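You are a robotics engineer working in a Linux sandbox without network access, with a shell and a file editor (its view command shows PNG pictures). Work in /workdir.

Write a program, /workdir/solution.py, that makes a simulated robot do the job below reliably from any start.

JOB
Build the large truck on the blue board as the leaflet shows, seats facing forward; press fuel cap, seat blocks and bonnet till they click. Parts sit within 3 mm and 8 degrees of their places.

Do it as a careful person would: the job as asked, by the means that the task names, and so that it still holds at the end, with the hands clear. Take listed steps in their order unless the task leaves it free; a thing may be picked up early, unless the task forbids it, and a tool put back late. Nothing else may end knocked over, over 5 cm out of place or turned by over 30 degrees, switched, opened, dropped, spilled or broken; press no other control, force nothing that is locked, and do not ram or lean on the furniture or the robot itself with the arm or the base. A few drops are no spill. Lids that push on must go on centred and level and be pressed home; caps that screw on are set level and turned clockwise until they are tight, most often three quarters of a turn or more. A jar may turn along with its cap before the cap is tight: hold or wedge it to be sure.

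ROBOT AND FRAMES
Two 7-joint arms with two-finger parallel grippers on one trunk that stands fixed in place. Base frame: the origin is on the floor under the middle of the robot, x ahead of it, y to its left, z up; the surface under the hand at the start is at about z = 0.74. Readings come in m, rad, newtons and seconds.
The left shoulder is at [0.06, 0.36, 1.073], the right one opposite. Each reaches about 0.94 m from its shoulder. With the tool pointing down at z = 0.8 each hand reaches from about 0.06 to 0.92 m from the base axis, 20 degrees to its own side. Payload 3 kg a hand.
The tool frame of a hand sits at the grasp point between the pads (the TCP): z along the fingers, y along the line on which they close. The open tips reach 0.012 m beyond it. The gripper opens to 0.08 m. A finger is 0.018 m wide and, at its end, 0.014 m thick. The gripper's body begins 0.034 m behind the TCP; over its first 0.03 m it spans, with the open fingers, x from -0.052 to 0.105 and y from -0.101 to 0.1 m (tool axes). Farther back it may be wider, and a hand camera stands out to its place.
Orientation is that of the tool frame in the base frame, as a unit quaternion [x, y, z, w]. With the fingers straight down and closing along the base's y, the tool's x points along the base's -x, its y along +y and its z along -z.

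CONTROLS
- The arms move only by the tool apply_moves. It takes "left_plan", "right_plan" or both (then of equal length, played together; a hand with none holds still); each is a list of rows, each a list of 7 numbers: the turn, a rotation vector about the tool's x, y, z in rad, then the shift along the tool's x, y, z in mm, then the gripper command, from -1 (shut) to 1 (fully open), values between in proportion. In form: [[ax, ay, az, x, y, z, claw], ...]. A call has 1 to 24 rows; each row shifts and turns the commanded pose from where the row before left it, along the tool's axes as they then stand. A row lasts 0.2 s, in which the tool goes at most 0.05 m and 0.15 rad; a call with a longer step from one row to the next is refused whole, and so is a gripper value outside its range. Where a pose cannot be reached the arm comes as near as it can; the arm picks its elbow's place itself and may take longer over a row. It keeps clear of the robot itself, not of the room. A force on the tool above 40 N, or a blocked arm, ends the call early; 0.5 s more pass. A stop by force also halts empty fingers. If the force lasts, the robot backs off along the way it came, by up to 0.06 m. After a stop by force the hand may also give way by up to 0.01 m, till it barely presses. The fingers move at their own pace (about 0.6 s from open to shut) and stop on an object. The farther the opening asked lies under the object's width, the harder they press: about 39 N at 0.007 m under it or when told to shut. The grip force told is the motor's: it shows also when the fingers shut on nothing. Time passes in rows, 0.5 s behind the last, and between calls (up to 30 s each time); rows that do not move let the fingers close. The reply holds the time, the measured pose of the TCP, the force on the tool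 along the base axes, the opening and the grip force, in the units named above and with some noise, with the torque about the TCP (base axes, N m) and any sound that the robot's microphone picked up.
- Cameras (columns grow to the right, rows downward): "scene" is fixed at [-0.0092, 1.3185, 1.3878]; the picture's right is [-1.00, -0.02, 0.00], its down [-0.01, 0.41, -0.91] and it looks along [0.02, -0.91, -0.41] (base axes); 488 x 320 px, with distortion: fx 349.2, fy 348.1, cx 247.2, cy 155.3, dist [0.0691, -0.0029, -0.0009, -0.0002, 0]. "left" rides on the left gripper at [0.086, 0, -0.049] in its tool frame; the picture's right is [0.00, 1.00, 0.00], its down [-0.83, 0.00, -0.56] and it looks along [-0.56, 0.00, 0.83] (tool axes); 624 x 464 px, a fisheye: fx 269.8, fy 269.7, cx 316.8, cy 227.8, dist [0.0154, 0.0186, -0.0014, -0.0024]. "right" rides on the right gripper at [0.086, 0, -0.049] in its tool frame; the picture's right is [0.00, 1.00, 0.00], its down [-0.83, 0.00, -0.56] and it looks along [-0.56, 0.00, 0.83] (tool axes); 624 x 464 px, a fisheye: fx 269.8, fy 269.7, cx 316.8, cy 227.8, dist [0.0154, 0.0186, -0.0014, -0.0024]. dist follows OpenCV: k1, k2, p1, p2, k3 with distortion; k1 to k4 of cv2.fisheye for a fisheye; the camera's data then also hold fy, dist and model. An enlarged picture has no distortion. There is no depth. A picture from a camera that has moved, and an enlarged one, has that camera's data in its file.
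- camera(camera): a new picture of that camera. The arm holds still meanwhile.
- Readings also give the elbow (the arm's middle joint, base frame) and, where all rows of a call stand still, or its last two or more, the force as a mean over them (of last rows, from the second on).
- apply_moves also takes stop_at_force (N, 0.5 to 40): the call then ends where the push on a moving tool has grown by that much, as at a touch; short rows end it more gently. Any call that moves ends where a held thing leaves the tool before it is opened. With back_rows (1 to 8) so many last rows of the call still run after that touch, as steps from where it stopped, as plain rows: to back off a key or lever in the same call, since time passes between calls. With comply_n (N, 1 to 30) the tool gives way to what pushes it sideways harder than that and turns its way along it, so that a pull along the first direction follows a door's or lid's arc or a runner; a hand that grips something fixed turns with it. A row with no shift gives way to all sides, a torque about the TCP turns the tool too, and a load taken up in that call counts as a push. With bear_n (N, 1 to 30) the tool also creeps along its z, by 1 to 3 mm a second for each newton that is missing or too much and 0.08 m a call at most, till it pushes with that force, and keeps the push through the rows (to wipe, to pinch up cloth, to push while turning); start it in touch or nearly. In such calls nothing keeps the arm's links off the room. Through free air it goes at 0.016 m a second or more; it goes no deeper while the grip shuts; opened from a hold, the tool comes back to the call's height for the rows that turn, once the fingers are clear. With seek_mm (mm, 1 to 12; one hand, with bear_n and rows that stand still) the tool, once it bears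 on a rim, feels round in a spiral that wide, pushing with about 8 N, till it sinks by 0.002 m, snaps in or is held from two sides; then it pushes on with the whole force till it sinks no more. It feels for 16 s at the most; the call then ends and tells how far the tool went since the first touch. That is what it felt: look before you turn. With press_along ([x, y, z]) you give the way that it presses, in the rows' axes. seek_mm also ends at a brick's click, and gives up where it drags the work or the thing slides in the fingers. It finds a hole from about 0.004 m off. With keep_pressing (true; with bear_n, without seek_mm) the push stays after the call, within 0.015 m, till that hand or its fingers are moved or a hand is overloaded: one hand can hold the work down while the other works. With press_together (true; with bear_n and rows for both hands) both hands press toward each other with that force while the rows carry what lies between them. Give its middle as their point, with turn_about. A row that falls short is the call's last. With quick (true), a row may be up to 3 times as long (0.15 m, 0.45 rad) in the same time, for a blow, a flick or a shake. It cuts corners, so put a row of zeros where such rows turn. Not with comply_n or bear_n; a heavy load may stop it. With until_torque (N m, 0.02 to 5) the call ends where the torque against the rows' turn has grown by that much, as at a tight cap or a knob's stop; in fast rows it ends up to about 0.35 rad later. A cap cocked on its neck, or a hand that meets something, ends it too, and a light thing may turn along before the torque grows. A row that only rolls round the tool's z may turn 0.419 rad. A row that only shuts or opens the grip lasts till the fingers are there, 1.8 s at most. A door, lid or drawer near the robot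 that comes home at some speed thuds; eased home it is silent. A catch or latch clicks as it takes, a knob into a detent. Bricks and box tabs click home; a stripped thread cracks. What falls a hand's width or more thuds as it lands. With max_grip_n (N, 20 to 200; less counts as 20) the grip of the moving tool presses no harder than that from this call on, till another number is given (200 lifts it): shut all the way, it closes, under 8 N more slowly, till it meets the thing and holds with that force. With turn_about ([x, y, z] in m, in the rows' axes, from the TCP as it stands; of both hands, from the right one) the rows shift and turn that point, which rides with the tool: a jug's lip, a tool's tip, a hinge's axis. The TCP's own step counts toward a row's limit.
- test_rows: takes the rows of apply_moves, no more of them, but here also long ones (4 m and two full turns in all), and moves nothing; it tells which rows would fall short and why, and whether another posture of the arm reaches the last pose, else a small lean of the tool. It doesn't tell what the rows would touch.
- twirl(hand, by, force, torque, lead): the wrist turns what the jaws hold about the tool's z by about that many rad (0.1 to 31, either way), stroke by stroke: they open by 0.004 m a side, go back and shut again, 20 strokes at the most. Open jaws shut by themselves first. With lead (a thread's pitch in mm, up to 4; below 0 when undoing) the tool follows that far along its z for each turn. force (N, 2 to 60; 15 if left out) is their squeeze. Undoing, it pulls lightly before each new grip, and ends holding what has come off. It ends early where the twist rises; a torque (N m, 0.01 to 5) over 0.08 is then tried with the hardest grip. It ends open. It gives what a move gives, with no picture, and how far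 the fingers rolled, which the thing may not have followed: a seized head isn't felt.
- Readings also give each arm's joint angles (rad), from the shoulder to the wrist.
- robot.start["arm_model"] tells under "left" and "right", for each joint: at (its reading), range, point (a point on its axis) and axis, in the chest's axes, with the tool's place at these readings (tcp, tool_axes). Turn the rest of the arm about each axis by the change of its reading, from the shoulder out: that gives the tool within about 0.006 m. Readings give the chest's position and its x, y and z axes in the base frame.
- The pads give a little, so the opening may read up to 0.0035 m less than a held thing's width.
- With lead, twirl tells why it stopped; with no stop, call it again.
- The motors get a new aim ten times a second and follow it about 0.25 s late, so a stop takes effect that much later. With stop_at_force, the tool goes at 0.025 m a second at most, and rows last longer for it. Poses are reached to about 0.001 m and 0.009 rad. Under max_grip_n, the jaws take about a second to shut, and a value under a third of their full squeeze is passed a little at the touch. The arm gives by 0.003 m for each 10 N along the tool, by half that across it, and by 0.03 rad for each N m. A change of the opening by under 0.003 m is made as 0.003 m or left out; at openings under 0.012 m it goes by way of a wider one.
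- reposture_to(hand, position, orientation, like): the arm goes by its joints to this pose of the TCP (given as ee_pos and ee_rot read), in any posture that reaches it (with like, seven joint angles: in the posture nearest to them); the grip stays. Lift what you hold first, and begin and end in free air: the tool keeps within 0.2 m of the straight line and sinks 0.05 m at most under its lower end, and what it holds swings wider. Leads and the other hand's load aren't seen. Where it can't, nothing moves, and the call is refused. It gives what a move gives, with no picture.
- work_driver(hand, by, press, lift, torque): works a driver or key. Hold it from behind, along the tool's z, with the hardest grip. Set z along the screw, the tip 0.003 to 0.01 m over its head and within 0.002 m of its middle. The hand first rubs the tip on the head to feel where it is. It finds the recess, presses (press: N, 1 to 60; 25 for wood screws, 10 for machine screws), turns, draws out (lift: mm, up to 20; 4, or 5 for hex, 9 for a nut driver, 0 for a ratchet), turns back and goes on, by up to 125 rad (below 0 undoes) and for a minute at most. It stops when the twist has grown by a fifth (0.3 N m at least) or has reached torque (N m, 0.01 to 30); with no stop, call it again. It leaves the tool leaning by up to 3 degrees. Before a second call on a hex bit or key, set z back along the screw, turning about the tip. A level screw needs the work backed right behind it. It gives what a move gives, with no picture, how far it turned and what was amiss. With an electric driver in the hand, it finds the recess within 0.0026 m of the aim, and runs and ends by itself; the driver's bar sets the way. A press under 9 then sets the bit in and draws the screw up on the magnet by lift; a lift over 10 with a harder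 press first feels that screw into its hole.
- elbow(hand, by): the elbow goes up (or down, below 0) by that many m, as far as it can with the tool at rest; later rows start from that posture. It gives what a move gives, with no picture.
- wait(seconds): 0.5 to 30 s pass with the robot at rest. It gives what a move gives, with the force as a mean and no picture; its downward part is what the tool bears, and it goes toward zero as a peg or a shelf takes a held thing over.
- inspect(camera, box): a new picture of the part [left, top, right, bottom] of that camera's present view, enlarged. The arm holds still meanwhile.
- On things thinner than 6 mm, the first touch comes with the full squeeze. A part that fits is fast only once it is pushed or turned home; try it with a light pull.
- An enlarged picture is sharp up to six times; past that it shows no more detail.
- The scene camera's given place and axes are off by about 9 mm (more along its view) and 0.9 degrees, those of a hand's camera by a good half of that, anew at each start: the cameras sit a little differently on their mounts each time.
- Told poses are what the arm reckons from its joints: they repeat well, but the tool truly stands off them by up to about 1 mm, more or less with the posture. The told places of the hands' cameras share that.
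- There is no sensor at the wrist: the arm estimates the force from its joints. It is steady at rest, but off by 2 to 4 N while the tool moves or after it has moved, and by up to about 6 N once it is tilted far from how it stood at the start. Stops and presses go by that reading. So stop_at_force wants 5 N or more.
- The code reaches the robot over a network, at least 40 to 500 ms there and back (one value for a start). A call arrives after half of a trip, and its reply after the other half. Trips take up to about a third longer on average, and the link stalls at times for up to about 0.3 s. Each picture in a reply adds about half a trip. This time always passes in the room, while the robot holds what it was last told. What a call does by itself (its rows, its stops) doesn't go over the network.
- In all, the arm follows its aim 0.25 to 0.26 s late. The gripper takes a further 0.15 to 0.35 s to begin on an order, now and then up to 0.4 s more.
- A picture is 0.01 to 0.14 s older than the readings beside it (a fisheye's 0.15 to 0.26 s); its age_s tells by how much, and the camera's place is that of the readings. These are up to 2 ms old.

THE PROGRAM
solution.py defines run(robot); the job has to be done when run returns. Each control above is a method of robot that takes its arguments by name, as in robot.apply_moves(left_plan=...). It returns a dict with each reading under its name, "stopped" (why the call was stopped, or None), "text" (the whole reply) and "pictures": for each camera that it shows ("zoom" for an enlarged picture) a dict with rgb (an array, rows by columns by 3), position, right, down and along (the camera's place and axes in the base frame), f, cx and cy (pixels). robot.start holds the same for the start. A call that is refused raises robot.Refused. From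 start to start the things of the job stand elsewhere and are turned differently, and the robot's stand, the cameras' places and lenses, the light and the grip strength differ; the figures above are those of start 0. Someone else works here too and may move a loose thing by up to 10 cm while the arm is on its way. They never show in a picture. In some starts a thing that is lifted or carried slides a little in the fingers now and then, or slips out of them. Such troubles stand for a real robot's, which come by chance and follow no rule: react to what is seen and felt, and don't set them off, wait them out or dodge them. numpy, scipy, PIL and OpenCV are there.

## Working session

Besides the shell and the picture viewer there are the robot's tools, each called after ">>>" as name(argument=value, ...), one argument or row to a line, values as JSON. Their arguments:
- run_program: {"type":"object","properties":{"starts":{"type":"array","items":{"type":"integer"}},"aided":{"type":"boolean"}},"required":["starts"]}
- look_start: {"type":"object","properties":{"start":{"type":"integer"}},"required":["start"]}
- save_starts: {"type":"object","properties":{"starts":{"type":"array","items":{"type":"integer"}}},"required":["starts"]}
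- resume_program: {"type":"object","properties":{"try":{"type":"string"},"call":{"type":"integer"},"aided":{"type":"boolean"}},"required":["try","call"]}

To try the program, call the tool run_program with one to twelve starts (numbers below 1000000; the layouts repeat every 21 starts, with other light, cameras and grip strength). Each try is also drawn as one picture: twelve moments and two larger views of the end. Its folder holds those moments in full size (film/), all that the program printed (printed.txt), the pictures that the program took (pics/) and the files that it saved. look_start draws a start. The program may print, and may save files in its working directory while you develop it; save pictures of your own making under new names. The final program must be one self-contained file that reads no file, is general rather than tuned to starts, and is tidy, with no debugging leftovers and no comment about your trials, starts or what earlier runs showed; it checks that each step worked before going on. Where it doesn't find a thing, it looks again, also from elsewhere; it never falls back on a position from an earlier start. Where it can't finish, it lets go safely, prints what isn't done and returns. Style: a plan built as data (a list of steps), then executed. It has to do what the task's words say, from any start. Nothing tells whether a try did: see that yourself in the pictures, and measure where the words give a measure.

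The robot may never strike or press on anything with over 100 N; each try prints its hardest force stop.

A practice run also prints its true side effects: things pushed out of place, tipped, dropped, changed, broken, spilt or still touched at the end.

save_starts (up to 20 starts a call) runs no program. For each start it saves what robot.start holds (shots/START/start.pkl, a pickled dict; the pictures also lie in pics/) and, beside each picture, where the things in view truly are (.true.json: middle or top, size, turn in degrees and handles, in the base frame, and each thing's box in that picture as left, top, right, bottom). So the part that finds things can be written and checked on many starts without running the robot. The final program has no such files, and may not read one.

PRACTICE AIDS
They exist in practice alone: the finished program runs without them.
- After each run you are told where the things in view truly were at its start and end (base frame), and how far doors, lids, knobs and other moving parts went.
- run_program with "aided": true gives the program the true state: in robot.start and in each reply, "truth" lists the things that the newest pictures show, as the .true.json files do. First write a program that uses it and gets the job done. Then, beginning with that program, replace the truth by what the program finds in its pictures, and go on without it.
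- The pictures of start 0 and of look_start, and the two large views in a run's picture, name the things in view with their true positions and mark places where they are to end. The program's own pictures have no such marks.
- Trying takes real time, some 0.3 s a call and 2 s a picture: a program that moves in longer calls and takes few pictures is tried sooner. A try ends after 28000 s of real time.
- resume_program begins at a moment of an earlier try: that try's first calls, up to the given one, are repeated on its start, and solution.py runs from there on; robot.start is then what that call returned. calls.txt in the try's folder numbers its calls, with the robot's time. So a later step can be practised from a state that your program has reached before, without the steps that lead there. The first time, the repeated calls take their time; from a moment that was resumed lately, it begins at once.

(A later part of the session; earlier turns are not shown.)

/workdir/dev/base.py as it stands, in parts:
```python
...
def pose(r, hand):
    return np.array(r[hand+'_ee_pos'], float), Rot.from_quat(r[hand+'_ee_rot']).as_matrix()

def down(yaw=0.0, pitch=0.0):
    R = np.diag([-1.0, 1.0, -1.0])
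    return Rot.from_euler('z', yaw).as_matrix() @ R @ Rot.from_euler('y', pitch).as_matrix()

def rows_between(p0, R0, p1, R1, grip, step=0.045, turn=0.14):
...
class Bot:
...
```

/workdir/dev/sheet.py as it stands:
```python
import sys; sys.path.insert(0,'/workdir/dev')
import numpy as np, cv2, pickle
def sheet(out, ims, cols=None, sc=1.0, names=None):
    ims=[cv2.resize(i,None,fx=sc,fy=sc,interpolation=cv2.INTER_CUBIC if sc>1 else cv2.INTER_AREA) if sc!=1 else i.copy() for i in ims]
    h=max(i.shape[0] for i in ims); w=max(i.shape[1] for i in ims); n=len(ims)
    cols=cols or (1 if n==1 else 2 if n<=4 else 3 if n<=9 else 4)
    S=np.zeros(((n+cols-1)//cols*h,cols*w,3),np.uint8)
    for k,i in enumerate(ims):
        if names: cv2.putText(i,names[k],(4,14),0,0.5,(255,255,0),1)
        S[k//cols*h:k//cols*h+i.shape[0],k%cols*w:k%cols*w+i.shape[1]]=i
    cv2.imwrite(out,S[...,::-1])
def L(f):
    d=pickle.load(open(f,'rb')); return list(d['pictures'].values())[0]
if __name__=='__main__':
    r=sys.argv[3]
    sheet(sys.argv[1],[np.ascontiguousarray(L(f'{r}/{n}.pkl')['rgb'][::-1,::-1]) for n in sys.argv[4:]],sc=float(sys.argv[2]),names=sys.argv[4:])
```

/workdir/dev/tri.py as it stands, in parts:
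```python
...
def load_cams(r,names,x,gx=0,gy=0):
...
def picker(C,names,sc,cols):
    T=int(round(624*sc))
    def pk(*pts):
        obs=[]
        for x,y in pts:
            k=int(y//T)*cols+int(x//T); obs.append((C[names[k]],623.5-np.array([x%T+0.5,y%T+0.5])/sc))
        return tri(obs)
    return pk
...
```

>>> run_program(
  starts=[0],
)

```text
start 0: the program ran to its end; ended at 59 s after 43 calls; force stops 0; side effects: none; picture: runs/008_start0/film.png
truly, at the start (base frame, m): black dashboard middle [0.261, 0.241, 0.772], turned 14.0 degrees; green truck seat middle [0.38, 0.478, 0.76], turned 30.0 degrees; green truck seat middle [0.348, 0.263, 0.766], turned -98.0 degrees; green truck seat middle [0.273, -0.137, 0.766], turned -77.0 degrees; green truck seat middle [0.573, 0.12, 0.76], turned 94.0 degrees; grey engine block middle [0.571, -0.311, 0.754], turned 76.0 degrees; truck windscreen middle [0.355, 0.446, 0.774], turned -90.0 degrees; cab back panel middle [0.355, 0.359, 0.774], turned -90.0 degrees; cab door panel middle [0.55, 0.42, 0.781], turned -90.0 degrees; cab door panel middle [0.55, 0.31, 0.781], turned -90.0 degrees; cab door panel middle [0.485, 0.42, 0.781], turned -90.0 degrees; cab door panel middle [0.485, 0.31, 0.781], turned -90.0 degrees; cab roof middle [0.323, -0.284, 0.756], turned -78.0 degrees; large spare tyre middle [0.547, -0.196, 0.755], turned -86.0 degrees; red fuel cap middle [0.27, 0.101, 0.752], turned 36.0 degrees; slotted seat block middle [0.483, -0.302, 0.754], turned -72.0 degrees
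truly, at the end (base frame, m): black dashboard middle [0.261, 0.241, 0.772], turned 14.0 degrees; green truck seat middle [0.38, 0.478, 0.76], turned 30.0 degrees; green truck seat middle [0.348, 0.263, 0.766], turned -98.0 degrees; green truck seat middle [0.273, -0.137, 0.766], turned -77.0 degrees; green truck seat middle [0.573, 0.12, 0.76], turned 94.0 degrees; grey engine block middle [0.571, -0.311, 0.754], turned 76.0 degrees; truck windscreen middle [0.355, 0.446, 0.774], turned -90.0 degrees; cab back panel middle [0.355, 0.359, 0.774], turned -90.0 degrees; cab door panel middle [0.55, 0.42, 0.781], turned -90.0 degrees; cab door panel middle [0.55, 0.31, 0.781], turned -90.0 degrees; cab door panel middle [0.485, 0.42, 0.781], turned -90.0 degrees; cab door panel middle [0.485, 0.31, 0.781], turned -90.0 degrees; cab roof middle [0.323, -0.284, 0.756], turned -78.0 degrees; large spare tyre middle [0.547, -0.196, 0.755], turned -86.0 degrees; red fuel cap middle [0.27, 0.101, 0.752], turned 36.0 degrees; slotted seat block middle [0.483, -0.302, 0.754], turned -72.0 degrees
, 0.001, 0.0]
left_force: [-1.8, -0.6, -2.6]
left_mean force: [-1.76, -0.51, -2.63]
left_moment: [0.07, -0.16, 0.0]
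left_opening: 0.0799
left_grip_force: 0.0
left_joint angles: [-0.213, -0.595, -0.042, 2.698, -0.03, 1.038, -0.236]
up10 t24.9 [  0.8   3.5 -28.9] [-0.006, 1.0, 0.03, 0.006] F [-2.1, -0.1, 8.2] 0.0 None
g-0.50 t26.7 [  0.8   3.2 -28.9] [-0.006, 0.999, 0.031, 0.005] F [-0.8, 0.3, -0.1] 0.0201 None
g-0.45 t28.0 [  0.8   3.2 -28.9] [-0.006, 1.0, 0.03, 0.005] F [-0.7, 0.5, -0.3] 0.0231 None
g-0.80 t29.2 [  0.8   3.2 -28.9] [-0.006, 0.999, 0.031, 0.005] F [-0.8, 0.6, -0.2] 0.0079 None
g-0.85 t30.8 [  0.8   3.2 -28.9] [-0.006, 0.999, 0.031, 0.005] F [-0.6, 0.4, -0.3] 0.0059 None
g0.00 t32.0 [  0.8   3.2 -28.9] [-0.006, 0.999, 0.031, 0.005] F [-0.7, 0.6, -0.4] 0.0399 None
par 0.040 t43.0 [0.1 0.2 0.3] [-0.639, 0.641, 0.301, 0.3] F [-1.0, 2.2, 0.0] 0.032 None
par 0.030 t44.0 [-0.2  0.1 -0.1] [0.644, -0.639, -0.299, -0.296] F [-1.3, 0.8, -1.7] 0.032 None
par 0.025 t44.8 [ 0.2 -0.6 -0.1] [-0.641, 0.642, 0.298, 0.298] F [-1.6, 0.7, -1.1] 0.032 None
par 0.020 t45.6 [-0.2 -0.3 -0.5] [-0.64, 0.64, 0.301, 0.3] F [-0.6, 0.4, -1.2] 0.032 None
par 0.015 t46.4 [-0.1  0.   0.6] [0.642, -0.64, -0.296, -0.3] F [-0.9, 0.3, -0.4] 0.032 None
cross 0.040 t54.4 [-0.3  0.2  0. ] [0.001, 0.906, 0.424, 0.0] F [-0.9, 0.9, -0.9] 0.0158 None
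cross 0.030 t55.4 [0.3 0.  0.3] [0.002, 0.905, 0.425, 0.001] F [-1.5, 0.9, -1.6] 0.0158 None
cross 0.020 t56.4 [ 0.1  0.4 -0.6] [-0.002, 0.907, 0.42, -0.001] F [-0.6, 1.5, -2.6] 0.0158 None
cross 0.010 t57.4 [-0.2 -0.2  0.1] [-0.002, 0.907, 0.42, -0.001] F [-0.6, 0.5, -1.1] 0.0158 None
cross 0.000 t58.4 [-0.3  0.3 -0.1] [0.002, 0.906, 0.424, 0.001] F [-0.7, 0.8, -0.5] 0.0158 None
t: 58.4
left_ee_pos: [0.4507, 0.0146, 0.98]
left_ee_rot: [0.637, 0.643, -0.301, 0.301]
left_force: [-3.5, 1.4, -2.8]
left_moment: [-0.31, -0.16, 0.27]
left_opening: 0.0323
left_grip_force: 0.1
left_joint angles: [1.232, -0.031, -0.628, 2.468, 1.442, 0.677, -2.157]
left_elbow: [0.1251, 0.322, 1.3911]
right_ee_pos: [0.4497, 0.0003, 0.9799]
right_ee_rot: [0.002, 0.906, 0.424, 0.001]
right_force: [-0.7, 0.8, -0.5]
right_moment: [0.11, -0.11, -0.03]
right_opening: 0.0158
right_grip_force: 0.1
right_joint angles: [0.867, -0.005, -0.234, 2.443, 1.466, 0.67, -0.579]
right_elbow: [0.1261, -0.3121, 1.389]
right joints allow a turn about the tool's z of: [2.618, -2.967]
chest position: [0.0001, -0.0001, 1.073]
chest axes: [[1.0, 0.0, 0.0], [0.0, 1.0, 0.0], [0.0, 0.0, 1.0]]
```

```bash
cd /workdir; grep -v "^left\|^chest\|^right_el\|^right_joint\|^right joints" runs/008_start0/printed.txt | head -32; python3 dev/sheet.py /tmp/a.png 1 runs/008_start0 par cross
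```

```text
arrive t4.3 [-0.2  0.7  0.3] [0.001, 1.0, -0.001, -0.001] F [0.7, -0.3, -0.8] 0.0 None
wait t5.4 [-0.1  0.5  0.4] [0.001, 1.0, -0.001, 0.0] F [0.9, -0.3, -1.1] 0.0 None
wait t7.0 [-0.1  0.5  0.3] [0.001, 1.0, -0.001, 0.0] F [1.0, -0.4, -1.2] 0.0 None
zero t7.8 [-0.1  0.5  0.3] [0.001, 1.0, -0.001, 0.0] F [1.0, -0.1, -0.9] 0.0 None
zero t8.6 [-0.1  0.5  0.3] [0.001, 1.0, -0.001, 0.0] F [0.9, -0.4, -1.0] 0.0 None
zero t9.4 [-0.1  0.5  0.3] [0.001, 1.0, -0.001, 0.0] F [1.1, -0.2, -0.9] 0.0 None
x.3 t10.2 [-0.1  0.5  0.3] [0.001, 1.0, -0.001, 0.0] F [0.9, -0.4, -1.1] 0.0 None
x.3 t10.9 [-0.1  0.5  0.3] [0.001, 1.0, -0.001, 0.0] F [0.9, -0.2, -0.9] 0.0 None
x.3 t11.7 [-1.2  0.2  0.5] [0.001, 1.0, -0.001, -0.001] F [0.7, -0.8, -0.6] 0.0 None
x.3 t12.5 [-1.1  0.2  0.7] [0.001, 1.0, -0.001, 0.0] F [0.6, -1.1, -0.7] 0.0 None
y.3 t13.6 [-1.1  0.2  0.6] [0.001, 1.0, -0.001, 0.0] F [0.5, -1.1, -0.3] 0.0 None
y.3 t14.6 [-1.1  0.9  0.2] [0.001, 1.0, -0.001, -0.001] F [-0.7, -1.3, -0.6] 0.0 None
y.3 t15.8 [-1.   0.8  0.3] [0.001, 1.0, -0.001, 0.0] F [-0.5, -1.1, -0.7] 0.0 None
touch t17.9 [ -1.    1.  -23.7] [0.0, 1.0, 0.001, 0.0] F [-0.2, -0.3, 0.6] 0.0 stopped in row 7 (right hand): the force on the tool changed by as much as was asked; the commanded pose now lies on the row's line, as far along as the tool got
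t: 17.9
right_ee_pos: [0.419, -0.169, 0.7763]
right_ee_rot: [0.0, 1.0, 0.001, 0.0]
right_force: [-0.2, -0.3, 0.6]
right_moment: [0.18, -0.01, 0.01]
right_opening: 0.0
right_grip_force: 30.3
stopped in row 7 (right hand): the force on the tool changed by as much as was asked; the commanded pose now lies on the row's line, as far along as the tool got
zero t19.1 [ -1.    1.  -23.5] [0.0, 1.0, 0.0, 0.0] F [-0.1, 0.0, 0.2] 0.0 None
touch20 t21.9 [  0.4   2.3 -27.1] [-0.005, 1.0, 0.02, 0.005] F [-0.4, 0.9, 0.4] 0.0 stopped in row 11 (right hand): the force on the tool changed by as much as was asked; the commanded pose now lies on the row's line, as far along as the tool got
bear25 t24.1 [  2.1   4.9 -31.8] [-0.012, 0.999, 0.047, 0.01] F [-5.2, -1.9, 23.0] 0.0 None
t: 24.1
up10 t24.9 [  0.8   3.5 -28.9] [-0.006, 1.0, 0.03, 0.006] F [-2.1, -0.1, 8.2] 0.0 None
g-0.50 t26.7 [  0.8   3.2 -28.9] [-0.006, 0.999, 0.031, 0.005] F [-0.8, 0.3, -0.1] 0.0201 None
g-0.45 t28.0 [  0.8   3.2 -28.9] [-0.006, 1.0, 0.03, 0.005] F [-0.7, 0.5, -0.3] 0.0231 None
g-0.80 t29.2 [  0.8   3.2 -28.9] [-0.006, 0.999, 0.031, 0.005] F [-0.8, 0.6, -0.2] 0.0079 None
g-0.85 t30.8 [  0.8   3.2 -28.9] [-0.006, 0.999, 0.031, 0.005] F [-0.6, 0.4, -0.3] 0.0059 None
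g0.00 t32.0 [  0.8   3.2 -28.9] [-0.006, 0.999, 0.031, 0.005] F [-0.7, 0.6, -0.4] 0.0399 None
```

View /tmp/a.png

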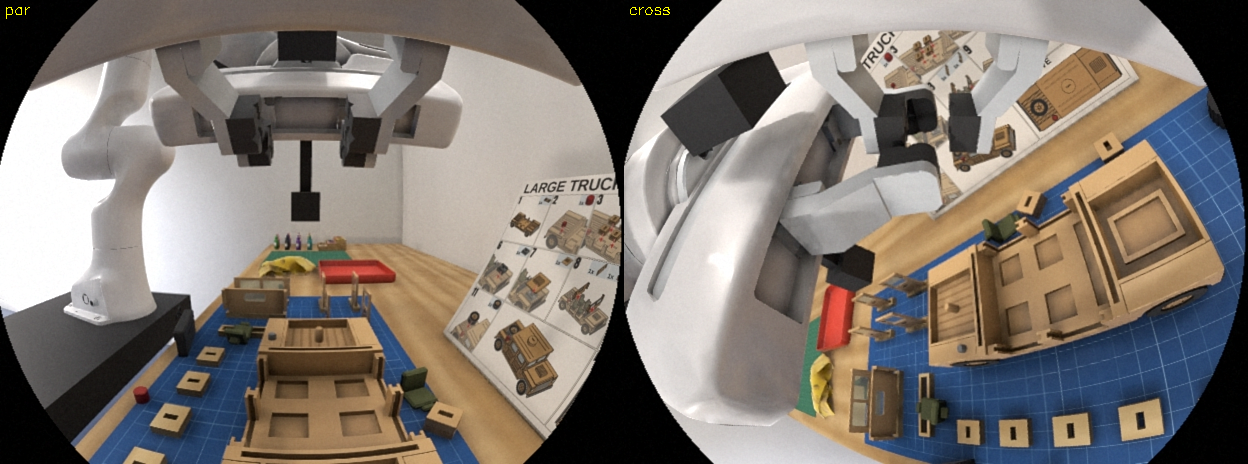

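```bash
cd /workdir; cat dev/base.py > solution.py; cat >> solution.py <<'EOF'

def run(robot):
    b = Bot(robot)
    rng = np.random.default_rng(0)
    S = {'cmd': pose(robot.start, 'right')}
    out = open('log.txt', 'w')
    def mv(p, R, tag, step=0.045, extra=0, **kw):
        rows = rows_between(*S['cmd'], p, R, -1, step=step) + [[0,0,0,0,0,0,-1]]*extra
        b.last = robot.apply_moves(right_plan=rows, **kw); S['cmd'] = (p, R)
        p2, R2 = pose(b.last, 'right')
        print(tag, np.round((p2-p)*1000,1), np.round(Rot.from_matrix(R2@R.T).as_rotvec()*1000), b.last['right_force'], (b.last['stopped'] or '')[:16], file=out)
    for P, R in ((np.array([0.45,0.03,0.92]), down(0)), (np.array([0.47,0.1,0.92]), down(np.pi/2))):
        mv(P+[0,0,0.05], R, 'far')
        mv(P, R, 'hover')
        for k in range(3):
            mv(P-[0,0,0.02], R, ' down', step=0.005)
            mv(P, R, ' up')
        for k in range(3):
            mv(P-[0,0,0.02], R, ' gdown', step=0.002, stop_at_force=10)
            mv(P, R, ' up', extra=3)
        for k in range(8):
            mv(P-[0,0,0.002*(k+1)], R, ' step')
        for k in range(10):
            mv(P-[0.0002*(k+1),0,0.016], R, ' x.2')
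        for k in range(8):
            mv(P-[0.002,0,0.016], Rot.from_rotvec([0.002*(k+1),0,0]).as_matrix()@R, ' rx2')
    P = np.array([0.44,-0.21,0.79]); mv(P+[0,0,0.12], down(np.pi/2), 'far'); mv(P, down(np.pi/2), 'low')
    mv(P-[0,0,0.04], down(np.pi/2), 'touch', step=0.002, stop_at_force=6)
    for f in (10, 25):
        b.last = robot.apply_moves(right_plan=[[0,0,0,0,0,0,-1]]*8, bear_n=f); print('bear', b.last['t'], b.last['right_ee_pos'], b.last['right_force'], file=out)
    b.last = robot.wait(seconds=1); print('wait', b.last['right_ee_pos'], b.last['right_force'], file=out)
    b.last = robot.apply_moves(right_plan=[[0,0,0,0,0,-20,-1]]); print('up20', b.last['right_ee_pos'], b.last['right_force'], file=out)
    out.close()
EOF
```

```text
(no output)
```

>>> run_program(
  starts=[0],
)

```text
start 0: the program ran to its end; ended at 105 s after 87 calls; force stops 0; side effects: none; picture: runs/009_start0/film.png
truly, at the start (base frame, m): black dashboard middle [0.261, 0.241, 0.772], turned 14.0 degrees; green truck seat middle [0.38, 0.478, 0.76], turned 30.0 degrees; green truck seat middle [0.348, 0.263, 0.766], turned -98.0 degrees; green truck seat middle [0.273, -0.137, 0.766], turned -77.0 degrees; green truck seat middle [0.573, 0.12, 0.76], turned 94.0 degrees; grey engine block middle [0.571, -0.311, 0.754], turned 76.0 degrees; truck windscreen middle [0.355, 0.446, 0.774], turned -90.0 degrees; cab back panel middle [0.355, 0.359, 0.774], turned -90.0 degrees; cab door panel middle [0.55, 0.42, 0.781], turned -90.0 degrees; cab door panel middle [0.55, 0.31, 0.781], turned -90.0 degrees; cab door panel middle [0.485, 0.42, 0.781], turned -90.0 degrees; cab door panel middle [0.485, 0.31, 0.781], turned -90.0 degrees; cab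 roof middle [0.323, -0.284, 0.756], turned -78.0 degrees; large spare tyre middle [0.547, -0.196, 0.755], turned -86.0 degrees; red fuel cap middle [0.27, 0.101, 0.752], turned 36.0 degrees; slotted seat block middle [0.483, -0.302, 0.754], turned -72.0 degrees
truly, at the end (base frame, m): black dashboard middle [0.261, 0.241, 0.772], turned 14.0 degrees; green truck seat middle [0.38, 0.478, 0.76], turned 30.0 degrees; green truck seat middle [0.348, 0.263, 0.766], turned -98.0 degrees; green truck seat middle [0.273, -0.137, 0.766], turned -77.0 degrees; green truck seat middle [0.573, 0.12, 0.76], turned 94.0 degrees; grey engine block middle [0.571, -0.311, 0.754], turned 76.0 degrees; truck windscreen middle [0.355, 0.446, 0.774], turned -90.0 degrees; cab back panel middle [0.355, 0.359, 0.774], turned -90.0 degrees; cab door panel middle [0.55, 0.42, 0.781], turned -90.0 degrees; cab door panel middle [0.55, 0.31, 0.781], turned -90.0 degrees; cab door panel middle [0.485, 0.42, 0.781], turned -90.0 degrees; cab door panel middle [0.485, 0.31, 0.781], turned -90.0 degrees; cab roof middle [0.323, -0.284, 0.756], turned -78.0 degrees; large spare tyre middle [0.547, -0.196, 0.755], turned -86.0 degrees; red fuel cap middle [0.27, 0.101, 0.752], turned 36.0 degrees; slotted seat block middle [0.483, -0.302, 0.754], turned -72.0 degrees
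```

```bash
cd /workdir; cut -c1-90 runs/009_start0/log.txt | sed 's/  */ /g' | paste - - | column -t -s$'\t'
```

```text
bash: column: command not found
```

```bash
cd /workdir; cut -c1-90 runs/009_start0/log.txt | sed 's/  */ /g;s/\[ /[/g' | paste - -
```

```text
far [0.4 -0.1 -0.7] [2. 2. -2.] [0.4, -1.0, 0.8] 	hover [-0.2 -0.5 -0.5] [2. 2. -2.] [0.2, -0.5, 0.4] 
 down [-0.2 -0.6 0. ] [0. 2. -2.] [0.4, -0.9, -0.4] 	 up [-0.4 -0.5 0. ] [2. 2. 0.] [-0.6, 1.1, -0.3] 
 down [-0.3 -0.3 -0.3] [0. 2. -2.] [0.5, 0.5, 0.7] 	 up [-0.2 0.3 -0.4] [2. 2. 0.] [0.7, -0.5, -2.1] 
 down [-0.2 -0.3 -0.7] [0. 2. -2.] [0.4, 1.0, 0.8] 	 up [-0.1 0.2 0.2] [2. 2. 0.] [0.0, -1.3, -0.7] 
 gdown [0.4 0.1 -0.1] [0. 2. -2.] [-0.6, -1.2, 0.2] 	 up [0.2 0.2 -0.3] [2. 2. -2.] [-1.3, 0.2, -1.3] 
 gdown [0.2 0.1 -0.3] [0. 2. -2.] [-1.1, -0.5, 0.4] 	 up [0.1 0.2 0.3] [2. 2. -2.] [-0.8, -0.8, 0.9] 
 gdown [0.4 0.1 0. ] [0. 2. -2.] [-0.3, 0.1, 0.9] 	 up [0. -0.1 0.5] [2. 2. -2.] [0.3, -0.5, -0.5] 
 step [0. -0.3 0.3] [0. 2. -2.] [-0.3, -0.4, 0.4] 	 step [-0.1 -0.2 0.4] [0. 2. -2.] [-0.8, -0.5, 0.4] 
 step [-0.2 -0.3 0.1] [0. 2. -2.] [-1.2, 0.0, 1.7] 	 step [-0.2 -0.2 0.2] [0. 2. -2.] [-1.2, 0.1, 0.6] 
 step [-0.1 -0.1 0.1] [2. 2. -2.] [-1.4, -0.2, -1.0] 	 step [-0.3 -0.3 0.1] [2. 2. -2.] [-0.7, 0.1, -1.4] 
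 step [-0.2 -0.2 0.3] [2. 2. -2.] [-0.3, -0.2, -1.5] 	 step [-0.2 -0.1 0.2] [2. 2. -2.] [0.0, 0.1, -1.1] 
 x.2 [-0. 0. 0.2] [2. 2. -2.] [0.2, 0.2, -0.9] 	 x.2 [0.2 0. 0.2] [2. 2. -2.] [0.2, 0.2, -1.0] 
 x.2 [0.4 0. 0.2] [2. 2. -2.] [0.2, 0.3, -1.0] 	 x.2 [0.6 0. 0.2] [2. 2. -2.] [0.3, 0.3, -1.0] 
 x.2 [-0.3 0.1 0.1] [2. 2. -2.] [0.5, -0.3, -1.5] 	 x.2 [-0. 0.1 0.2] [2. 2. -2.] [0.7, -0.3, -1.5] 
 x.2 [0.2 0.1 0.1] [2. 2. -2.] [0.6, -0.1, -1.6] 	 x.2 [0.4 0.1 0.1] [2. 2. -2.] [0.7, -0.3, -1.6] 
 x.2 [0.6 0.1 0.1] [2. 2. -2.] [0.8, -0.2, -1.6] 	 x.2 [-0.3 -0.2 0.2] [2. 2. -2.] [0.5, 0.6, -1.2] 
 rx2 [-0.2 -0.2 0.4] [-0. 2. -2.] [0.5, 0.3, -0.9] 	 rx2 [-0.2 -0.2 0.3] [-2. 2. -2.] [0.5, 0.5, -1.1] 
 rx2 [-0.2 -0.2 0.3] [-4. 2. -2.] [0.4, 0.3, -1.3] 	 rx2 [-0.3 -0.3 0.2] [-0. 2. 0.] [0.2, 0.3, -1.0] 
 rx2 [-0.2 -0.3 0.3] [-0. 2. -2.] [0.0, 0.2, -0.8] 	 rx2 [-0.3 -0.3 0.3] [-4. 2. -2.] [0.1, 0.5, -0.8] 
 rx2 [-0.2 -0.3 0.3] [-4. 2. -2.] [-0.1, 0.5, -0.7] 	 rx2 [-0.3 -0.3 0.3] [-8. 2. -2.] [-0.1, 0.4, -0.7] 
far [-0.5 -0.4 -0.2] [0. 3. 3.] [-0.9, -0.2, -1.0] 	hover [-0.4 -0.1 0.3] [1. 1. -1.] [-0.4, 0.4, 1.6] 
 down [-0.2 0.1 -0.4] [1. 4. -1.] [-0.4, -0.1, 1.0] 	 up [-0.3 -0.2 -0.2] [1. 4. -3.] [-0.2, 0.5, -0.8] 
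 down [0.2 0.1 -0.1] [1. 4. -1.] [-0.3, 0.0, -0.4] 	 up [0.1 0. -0.3] [1. 4. -3.] [-0.4, -0.5, -0.1] 
 down [0.1 0.2 -0.1] [1. 4. -3.] [-0.7, -0.1, 0.1] 	 up [-0.1 0.1 0.5] [1. 4. -3.] [0.7, 1.3, -0.9] 
 gdown [-0.1 -0.3 0.3] [1. 4. -3.] [0.5, 0.1, 1.1] 	 up [-0.2 -0.3 0.7] [1. 4. -3.] [-0.2, -0.8, -0.4] 
 gdown [-0.1 0. 0.4] [1. 4. -3.] [-0.7, 0.8, 1.6] 	 up [-0.3 -0.4 0.9] [1. 4. -3.] [0.4, -0.3, -0.7] 
 gdown [-0.3 0.3 1. ] [1. 4. -3.] [0.5, -0.8, 0.1] 	 up [-0.3 -0.4 0.9] [1. 4. -3.] [-0.8, 1.0, 0.8] 
 step [-0.4 -0.3 0.7] [1. 4. -3.] [-0.6, -0.2, 1.9] 	 step [-0.4 -0.1 0.7] [1. 4. -3.] [0.0, -0.6, 2.4] 
 step [-0.5 -0.2 0.5] [1. 4. -3.] [-0.1, -0.7, 1.8] 	 step [-0.4 -0.3 0.5] [1. 4. -3.] [-1.4, -0.3, 1.4] 
 step [-0.6 -0.2 0.6] [1. 4. -3.] [-1.2, -0.5, 0.3] 	 step [-0.6 0. 0.5] [1. 4. -3.] [-0.3, -0.1, 0.1] 
 step [-0.4 -0.1 1.3] [1. 4. -3.] [-0.1, 0.0, -0.4] 	 step [-0.6 0.1 1.4] [1. 4. -3.] [0.1, 1.3, -1.1] 
 x.2 [-0.3 0.1 1.6] [1. 4. -3.] [0.2, 1.3, -0.9] 	 x.2 [-0.1 0.1 1.6] [1. 4. -3.] [0.1, 1.5, -1.2] 
 x.2 [0.1 0.1 1.5] [1. 4. -3.] [0.0, 1.5, -1.2] 	 x.2 [0.3 0.1 1.5] [1. 4. -3.] [0.0, 1.8, -0.9] 
 x.2 [-0.3 -0.1 1.2] [1. 4. -3.] [-0.9, 0.4, -1.0] 	 x.2 [0.4 -0.2 1.1] [1. 4. -3.] [-0.8, 0.8, -0.7] 
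 x.2 [0.6 -0.2 1.1] [1. 4. -3.] [-0.7, 0.5, -0.9] 	 x.2 [-0.5 0.1 1.2] [1. 4. -3.] [-0.2, 0.2, 0.0] 
 x.2 [-0.1 0.1 1.2] [1. 4. -3.] [0.0, 0.1, -0.1] 	 x.2 [0. 0.1 1.2] [1. 4. -3.] [-0.2, 0.3, 0.1] 
 rx2 [0. 0.1 1.2] [-1. 4. -3.] [-0.2, 0.1, -0.1] 	 rx2 [0. 0. 1.2] [-3. 4. -3.] [-0.1, 0.2, -0.2] 
 rx2 [0. 0.1 1.2] [-5. 4. -3.] [-0.1, 0.2, -0.2] 	 rx2 [0. 0.1 1.2] [-7. 4. -3.] [-0.1, 0.2, -0.4] 
 rx2 [0. -0.1 1.2] [1. 3. -1.] [-0.1, -0.3, 0.0] 	 rx2 [0.1 0. 1.3] [-1. 3. -1.] [0.2, -0.3, 0.0] 
 rx2 [0. 0. 1.2] [-3. 3. -1.] [0.0, -0.4, -0.1] 	 rx2 [0. 0. 1.2] [-5. 3. -1.] [0.0, -0.3, 0.0] 
far [0.3 0.9 1.4] [-3. 0. 3.] [0.9, 0.1, 0.3] 	low [0.1 -0.6 1.6] [-3. 0. 3.] [-0.2, -0.2, -0.7] 
touch [-0.3 -1. 6.9] [-3. 0. 3.] [-0.7, -1.2, 1.7] stopped in row 2	bear 100.5 [0.4398, -0.2109, 0.7568] [-3.1, -2.2, 11.8]
bear 102.7 [0.4398, -0.2109, 0.7568] [-6.7, -3.9, 25.3]	wait [0.4399, -0.2109, 0.7568] [-6.6, -4.0, 25.9]
up20 [0.44, -0.2104, 0.7677] [0.7, 0.2, 0.6]	
```

```bash
mkdir -p /workdir/src && cd /workdir
cat > src/a_geometry.py <<'EOF'
"""Builds the large truck with two arms and their hand cameras.

Every part has a solid model that is fitted to the edges in the pictures. Grasps are chosen
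against a height map of the scene, parts that lie the wrong way up are passed from hand to hand,
and every part is lined up over its place by sight, lowered by feel and checked by sight.
"""
import itertools
from dataclasses import dataclass, field

import cv2
import numpy as np
from scipy.spatial import ConvexHull
from scipy.spatial.transform import Rotation

MM = 0.001
UP = np.array([0.0, 0.0, 1.0])
HANDS = ("left", "right")


# ---------------------------------------------------------------- poses

def frame(position=(0, 0, 0), rotation=None):
    pose = np.eye(4)
    pose[:3, 3] = position
    if rotation is not None:
        pose[:3, :3] = rotation
    return pose


def at(x=0.0, y=0.0, z=0.0, yaw=0.0, pitch=0.0, roll=0.0):
    """A pose given in millimetres and degrees."""
    turn = Rotation.from_euler("ZYX", [yaw, pitch, roll], degrees=True)
    return frame(np.array([x, y, z]) * MM, turn.as_matrix())


def inverse(pose):
    result = np.zeros_like(pose)
    result[..., :3, :3] = np.swapaxes(pose[..., :3, :3], -1, -2)
    result[..., :3, 3] = -np.einsum("...ji,...j->...i", pose[..., :3, :3], pose[..., :3, 3])
    result[..., 3, 3] = 1.0
    return result


def moved(pose, points):
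    return points @ np.swapaxes(pose[..., :3, :3], -1, -2) + (
        pose[:3, 3] if pose.ndim == 2 else pose[..., None, :3, 3])


def shifted(pose, offset):
    result = pose.copy()
    result[..., :3, 3] += offset
    return result


def nudge(step, about):
    """The motion that turns by step[3:] about a point and then shifts by step[:3]."""
    rotation = cv2.Rodrigues(np.asarray(step[3:], float))[0]
    return frame(about - rotation @ about + step[:3], rotation)


def turn_vector(rotation):
    return Rotation.from_matrix(rotation).as_rotvec()


def difference(pose, reference):
    """The shift and turn, in outer axes, that bring the reference to the pose."""
    return np.r_[pose[:3, 3] - reference[:3, 3], turn_vector(pose[:3, :3] @ reference[:3, :3].T)]


def norm(vectors):
    return np.linalg.norm(vectors, axis=-1)


def unit(vectors):
    return vectors / np.maximum(norm(vectors), 1e-12)[..., None]


# ---------------------------------------------------------------- solid models

class Solid:
    """A convex body, given by its corners in millimetres."""

    def __init__(self, corners, pose=None):
        self.corners = np.asarray(corners, float) * MM
        if pose is not None:
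            self.corners = moved(pose, self.corners)
        planes = []
        for plane in ConvexHull(self.corners).equations:
            if not any(np.abs(plane - known).max() < 1e-5 for known in planes):
                planes.append(plane)
        self.planes = np.array(planes)

    def heights(self, points):
        """How far the points lie above the plane of each face."""
        return points @ self.planes[:, :3].T + self.planes[:, 3]

    def edges(self):
        on_face = np.abs(self.heights(self.corners)) < 1e-7
        shared = on_face.T.astype(int) @ on_face
        for i, j in zip(*np.nonzero(np.triu(shared >= 2, 1))):
            ends = self.corners[on_face[:, i] & on_face[:, j]]
            along = ends @ np.cross(self.planes[i, :3], self.planes[j, :3])
            yield ends[along.argmin()], ends[along.argmax()], self.planes[i, :3], self.planes[j, :3]

    def skin(self, spacing):
        """Points spread over the faces, with the normals there."""
        for plane, height in zip(self.planes, self.heights(self.corners).T):
            face = self.corners[np.abs(height) < 1e-7]
            middle = face.mean(0)
            first = unit(np.cross(plane[:3], np.eye(3)[np.abs(plane[:3]).argmin()]))
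            axes = np.array([first, np.cross(plane[:3], first)])
            reach = np.floor(np.abs((face - middle) @ axes.T).max(0) / spacing)
            grid = np.meshgrid(*[np.arange(-n, n + 1) * spacing for n in reach])
            points = middle + np.stack(grid, -1).reshape(-1, 2) @ axes
            points = points[self.heights(points).max(1) < 1e-7]
            yield np.hstack([points, np.tile(plane[:3], (len(points), 1))])


def span(extent):
    """An interval, given by its ends or by its half width."""
    return (-extent, extent) if np.isscalar(extent) else tuple(sorted(extent))


def box(x, y, z, bevel=0.0, pose=None):
    spans = np.array([span(x), span(y), span(z)], float)
    corners = np.array(list(itertools.product(*spans)))
    inward = np.sign(spans.mean(1) - corners) * bevel
    return Solid(np.vstack([corners + inward * (1 - axis) for axis in np.eye(3)]), pose)


def layers(*levels, pose=None):
    """The hull of level rectangles, each given as (x extent, y extent, z)."""
    return Solid([(a, b, z) for x, y, z in levels for a in span(x) for b in span(y)], pose)


def lathe(*rings, pose=None, sides=24):
    """The hull of level circles, each given as (radius, z)."""
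    angles = np.arange(sides) * 2 * np.pi / sides
    return Solid([(r * np.cos(a), r * np.sin(a), z) for r, z in rings for a in angles], pose)


def pierced(x, y, z, holes, pose=None):
    """A box with upright rectangular holes right through it, as a list of boxes."""
    holes = [(span(a), span(b)) for a, b in holes]
    cuts = sorted({*span(x), *(end for hole, _ in holes for end in hole)})
    pieces = []
    for strip in zip(cuts, cuts[1:]):
        gaps = [end for a, b in holes if a[0] < np.mean(strip) < a[1] for end in b]
        ends = sorted([*span(y), *gaps])
        pieces += [box(strip, side, z, pose=pose) for side in zip(ends[::2], ends[1::2])]
    return pieces


def outline(corners, normal, closed=True):
    """Edges that are drawn on a face; corners in millimetres."""
    corners, normal = np.asarray(corners, float) * MM, np.asarray(normal, float)
    ends = np.roll(corners, -1, 0)
    return [(a, b, normal, normal) for a, b in list(zip(corners, ends))[:None if closed else -1]]


def circle(radius, z, up=1):
    angles = np.arange(24) * np.pi / 12
    return outline([(radius * np.cos(a), radius * np.sin(a), z) for a in angles], (0, 0, up))


class Shape:
    """A union of solids, with sample points on its edges and on its faces."""

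    def __init__(self, solids, marks=(), spacing=2.0):
        self.solids = solids
        self.planes = np.vstack([solid.planes for solid in solids])
        self.starts = np.cumsum([0] + [len(solid.planes) for solid in solids[:-1]])
        self.corners = np.vstack([solid.corners for solid in solids])
        self.low, self.high = self.corners.min(0), self.corners.max(0)
        self.centre = (self.low + self.high) / 2
        self.radius = norm(self.corners - self.centre).max()
        samples = self.sample([e for solid in solids for e in solid.edges()], spacing * MM)
        samples = samples[self.is_crease(samples)]
        if marks:
            samples = np.vstack([samples, self.sample(marks, spacing * MM)])
        self.points, self.tangents, self.side_a, self.side_b = np.split(samples, 4, axis=1)
        bend = (self.side_a * self.side_b).sum(1)
        self.rounded = (bend > 0.9) & (bend < 0.9999)
        skin = np.vstack([face for solid in solids for face in solid.skin(1.5 * spacing * MM)])
        skin = skin[self.distance(skin[:, :3] + 0.2 * MM * skin[:, 3:]) > 0]
        self.skin, self.skin_normals = skin[:, :3], skin[:, 3:]

    @staticmethod
    def sample(edges, spacing):
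        rows = []
        for start, end, side_a, side_b in edges:
            count = max(1, round(norm(end - start) / spacing))
            rows += [np.r_[start + (end - start) * (k + 0.5) / count, unit(end - start), side_a, side_b]
                     for k in range(count)]
        return np.array(rows)

    def is_crease(self, samples):
        """Tells true edges of the union from seams and from edges that lie inside it."""
        point, _, side_a, side_b = np.split(samples, 4, axis=1)
        cosine = (side_a * side_b).sum(1, keepdims=True)
        beyond_a, beyond_b = unit(side_a - cosine * side_b), unit(side_b - cosine * side_a)
        probes = (beyond_a - 0.1 * side_b, beyond_b - 0.1 * side_a, side_a + side_b)
        a, b, outside = (self.distance(point + 0.05 * MM * probe) < 0 for probe in probes)
        return np.where(outside, a ^ b, ~a & ~b)

    def distance(self, points):
        """Roughly how far the points lie outside the shape; negative inside it."""
        heights = points @ self.planes[:, :3].T + self.planes[:, 3]
        return np.maximum.reduceat(heights, self.starts, axis=-1).min(-1)

    def hides(self, points, eye, margin):
        """Whether the shape, grown by a margin, stands between the points and the eye."""
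        sight = eye - points
        nearest = np.clip(((self.centre - points) * sight).sum(1) / (sight * sight).sum(1), 0, 1)
        hidden = norm(points + nearest[:, None] * sight - self.centre) < self.radius + abs(margin)
        if hidden.any():
            planes = self.planes.astype(np.float32)
            near = points[hidden].astype(np.float32) @ planes[:, :3].T + (planes[:, 3] - margin)
            fall = near - (planes[:, :3] @ eye.astype(np.float32) + (planes[:, 3] - margin))
            crossing = near / np.where(np.abs(fall) < 1e-9, np.float32(1e-9), fall)
            enters = np.maximum.reduceat(np.where(fall > -1e-9, crossing, 0), self.starts, axis=1)
            leaves = np.minimum.reduceat(np.where(fall > -1e-9, 1, crossing), self.starts, axis=1)
            hidden[hidden] = (np.maximum(enters, 0) < np.minimum(leaves, 1)).any(1)
        return hidden
EOF
cat > dev/tri3.py <<'EOF'
from tri import *
r='runs/006_start0'
x=np.load('dev/x1.npy')[:6]; x[2]-=0.0012
names='roof_0_0 roof_0_45 roof_180_45 tyre_0_45 eng_0_0 eng_0_45 eng_90_60 blk_90_60 bon_0_0 bon_90_60 bon_180_45 cap_90_60 seat_0_0 seat_0_45 seat_90_60 stand_90_60'.split()
C=load_cams(r,names,x); pk=picker(C,names,0.62,4)
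def F(o,yaw):
    def show(n,*p): print(n,np.round(Rot.from_euler('z',-yaw,degrees=True).apply(pk(*p)-[*o,0.745])*1000,1))
    return show
s=F((0.323,-0.284),-78)
s('roof corner',(30,108),(424,115),(1148,271)); s('roof corner',(300,50),(680,70),(826,339)); s('roof corner',(352,288),(766,282),(821,144)); s('knob',(191,198),(580,177),(963,180))
s=F((0.571,-0.311),76)
s('eng c',(48,652),(426,624),(825,630)); s('eng c',(339,521),(717,531),(1075,530)); s('eng c',(295,711),(688,671),(1034,652));
s('eng rail',(70,617),(446,577),(840,598)); s('filter',(193,587),(577,548),(958,549))
P=[pk((52,843),(731,961),(1128,1080)),pk((235,789),(909,1141)),pk((124,1075),(604,892),(1026,907))]
P=[pk((52,843),(1128,1080)),pk((235,789),(909,1141)),pk((124,1075),(1026,907))]
print(np.round(P,4),np.linalg.norm(P[0]-P[1]),np.linalg.norm(P[0]-P[2]))
o=(P[1]+P[2])/2; u=P[1]-P[0]; yaw=np.degrees(np.arctan2(u[1],u[0])); print(o,yaw); s=F(o[:2],yaw)
s('louvre',(112,907),(1048,1000)); s('louvre',(217,875),(931,1025)); s('louvre',(137,987),(1020,939));s('louvre',(242,953),(914,957))
c=C['stand_90_60']
def onz(c,x,y,z):
    d=c.ray(623.5-np.array([x%387+0.5,y%387+0.5])/0.62); P=c.t+d*(0.745+z/1000-c.t[2])/d[2]; return np.round([(0.065-P[1])*1000,(P[0]-0.465)*1000],1)
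for n,x,y,z in [('foot',1329,1518,0),('foot',1452,1518,0),('top',1327,1489,10),('top',1453,1489,10),('topfar',1332,1405,10),('slot',1358,1435,10),('slot',1416,1451,10),('2',1335,1353,10),('3',1339,1271,10),('4',1341,1219,10)]: print(n,onz(c,x,y,z),end='; ')
print()
r='runs/007_start0'; x=np.load('dev/x1l.npy')[:6]
c=Cam(L(r+'/leaf_b.pkl'),x)
def ray(x,y): return c.ray(623.5-np.array([x%499+0.5,y%499+0.5])/0.8)
def gnd(x,y): d=ray(x,y); return c.t+d*(0.74-c.t[2])/d[2]
A,B,Fo=gnd(1276,1428),gnd(1300,1212),gnd(1098,1392); print('leaf',A,B,Fo)
u=(B-A)/np.linalg.norm(B-A); d=ray(1092,1166); P=c.t+d*((A-c.t)@u)/(d@u); print(P, P-A)
EOF
python3 dev/tri3.py
```

```text
roof corner [-71.6  63.6   8.5]
roof corner [72.4 64.1  6.7]
roof corner [ 71.7 -63.7   8.1]
knob [ 0.   0.1 22.3]
eng c [17.8 19.9  0.5]
eng c [-19.7 -15.9  25.1]
eng c [-20.    2.9   6.4]
eng rail [15.1 14.5  8.7]
filter [-0.7 -0.1 18.5]
[[ 0.3256 -0.0388  0.7532]
 [ 0.3452 -0.1054  0.7522]
 [ 0.2414 -0.0644  0.7532]] 0.0694111248982469 0.08800224883706555
[ 0.29329408 -0.08489341  0.75273118] -73.57476840705222
louvre [-19.7  14.2  18.6]
louvre [18.8 14.2 19.5]
louvre [-19.8 -14.5  20.3]
louvre [ 18.3 -13.8  23. ]
foot [  72.3 -159.5]; foot [  72.3 -129.4]; top [  73.2 -159.8]; top [  73.2 -129.9]; topfar [  37.6 -159.6]; slot [  51.7 -152.4]; slot [  58.6 -137.6]; 2 [   8.2 -159.5]; 3 [ -57.  -159.6]; 4 [-118.6 -160. ]; 
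leaf [0.68240866 0.2721207  0.74      ] [ 0.66750684 -0.15006388  0.74      ] [0.87315953 0.26999161 0.74      ]
[0.835507   0.2667168  1.00205325] [ 0.15309835 -0.0054039   0.26205325]
```

View /workdir/runs/007_start0/film/11_182s.png

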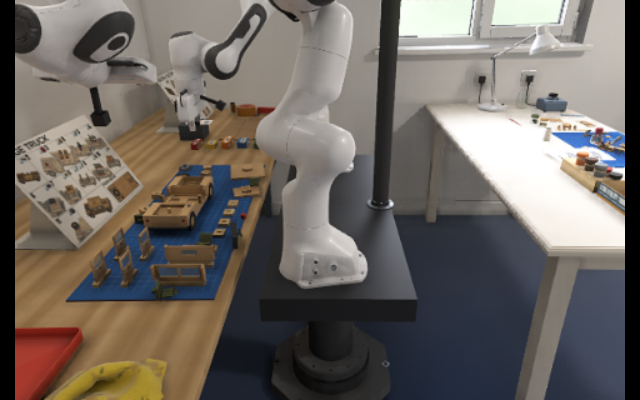

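```bash
cd /workdir; python3 dev/sheet.py /tmp/a.png 0.62 runs/007_start0 seat_90_45 seat_0_55 seat_-90_5 seat_-180_50 seatb_-150_50 seatb_-60_65 seatb_-60_5 seatb_30_50 2>&1; python3 - <<'EOF'
import sys; sys.path.insert(0,'/workdir/dev')
from sheet import *
ims=[L(f'/workdir/runs/007_start0/{n}.pkl')['rgb'][::-1,::-1] for n in 'seat_90_45 seat_0_55 seat_-180_50 seatb_-150_50 seatb_-60_65 seatb_-60_5'.split()]
ims=[(255*(i/255.)**0.6).astype(np.uint8)[100:524,100:524] for i in ims]
sheet('/tmp/a.png',ims,sc=1.1)
EOF
```

```text
(no output)
```

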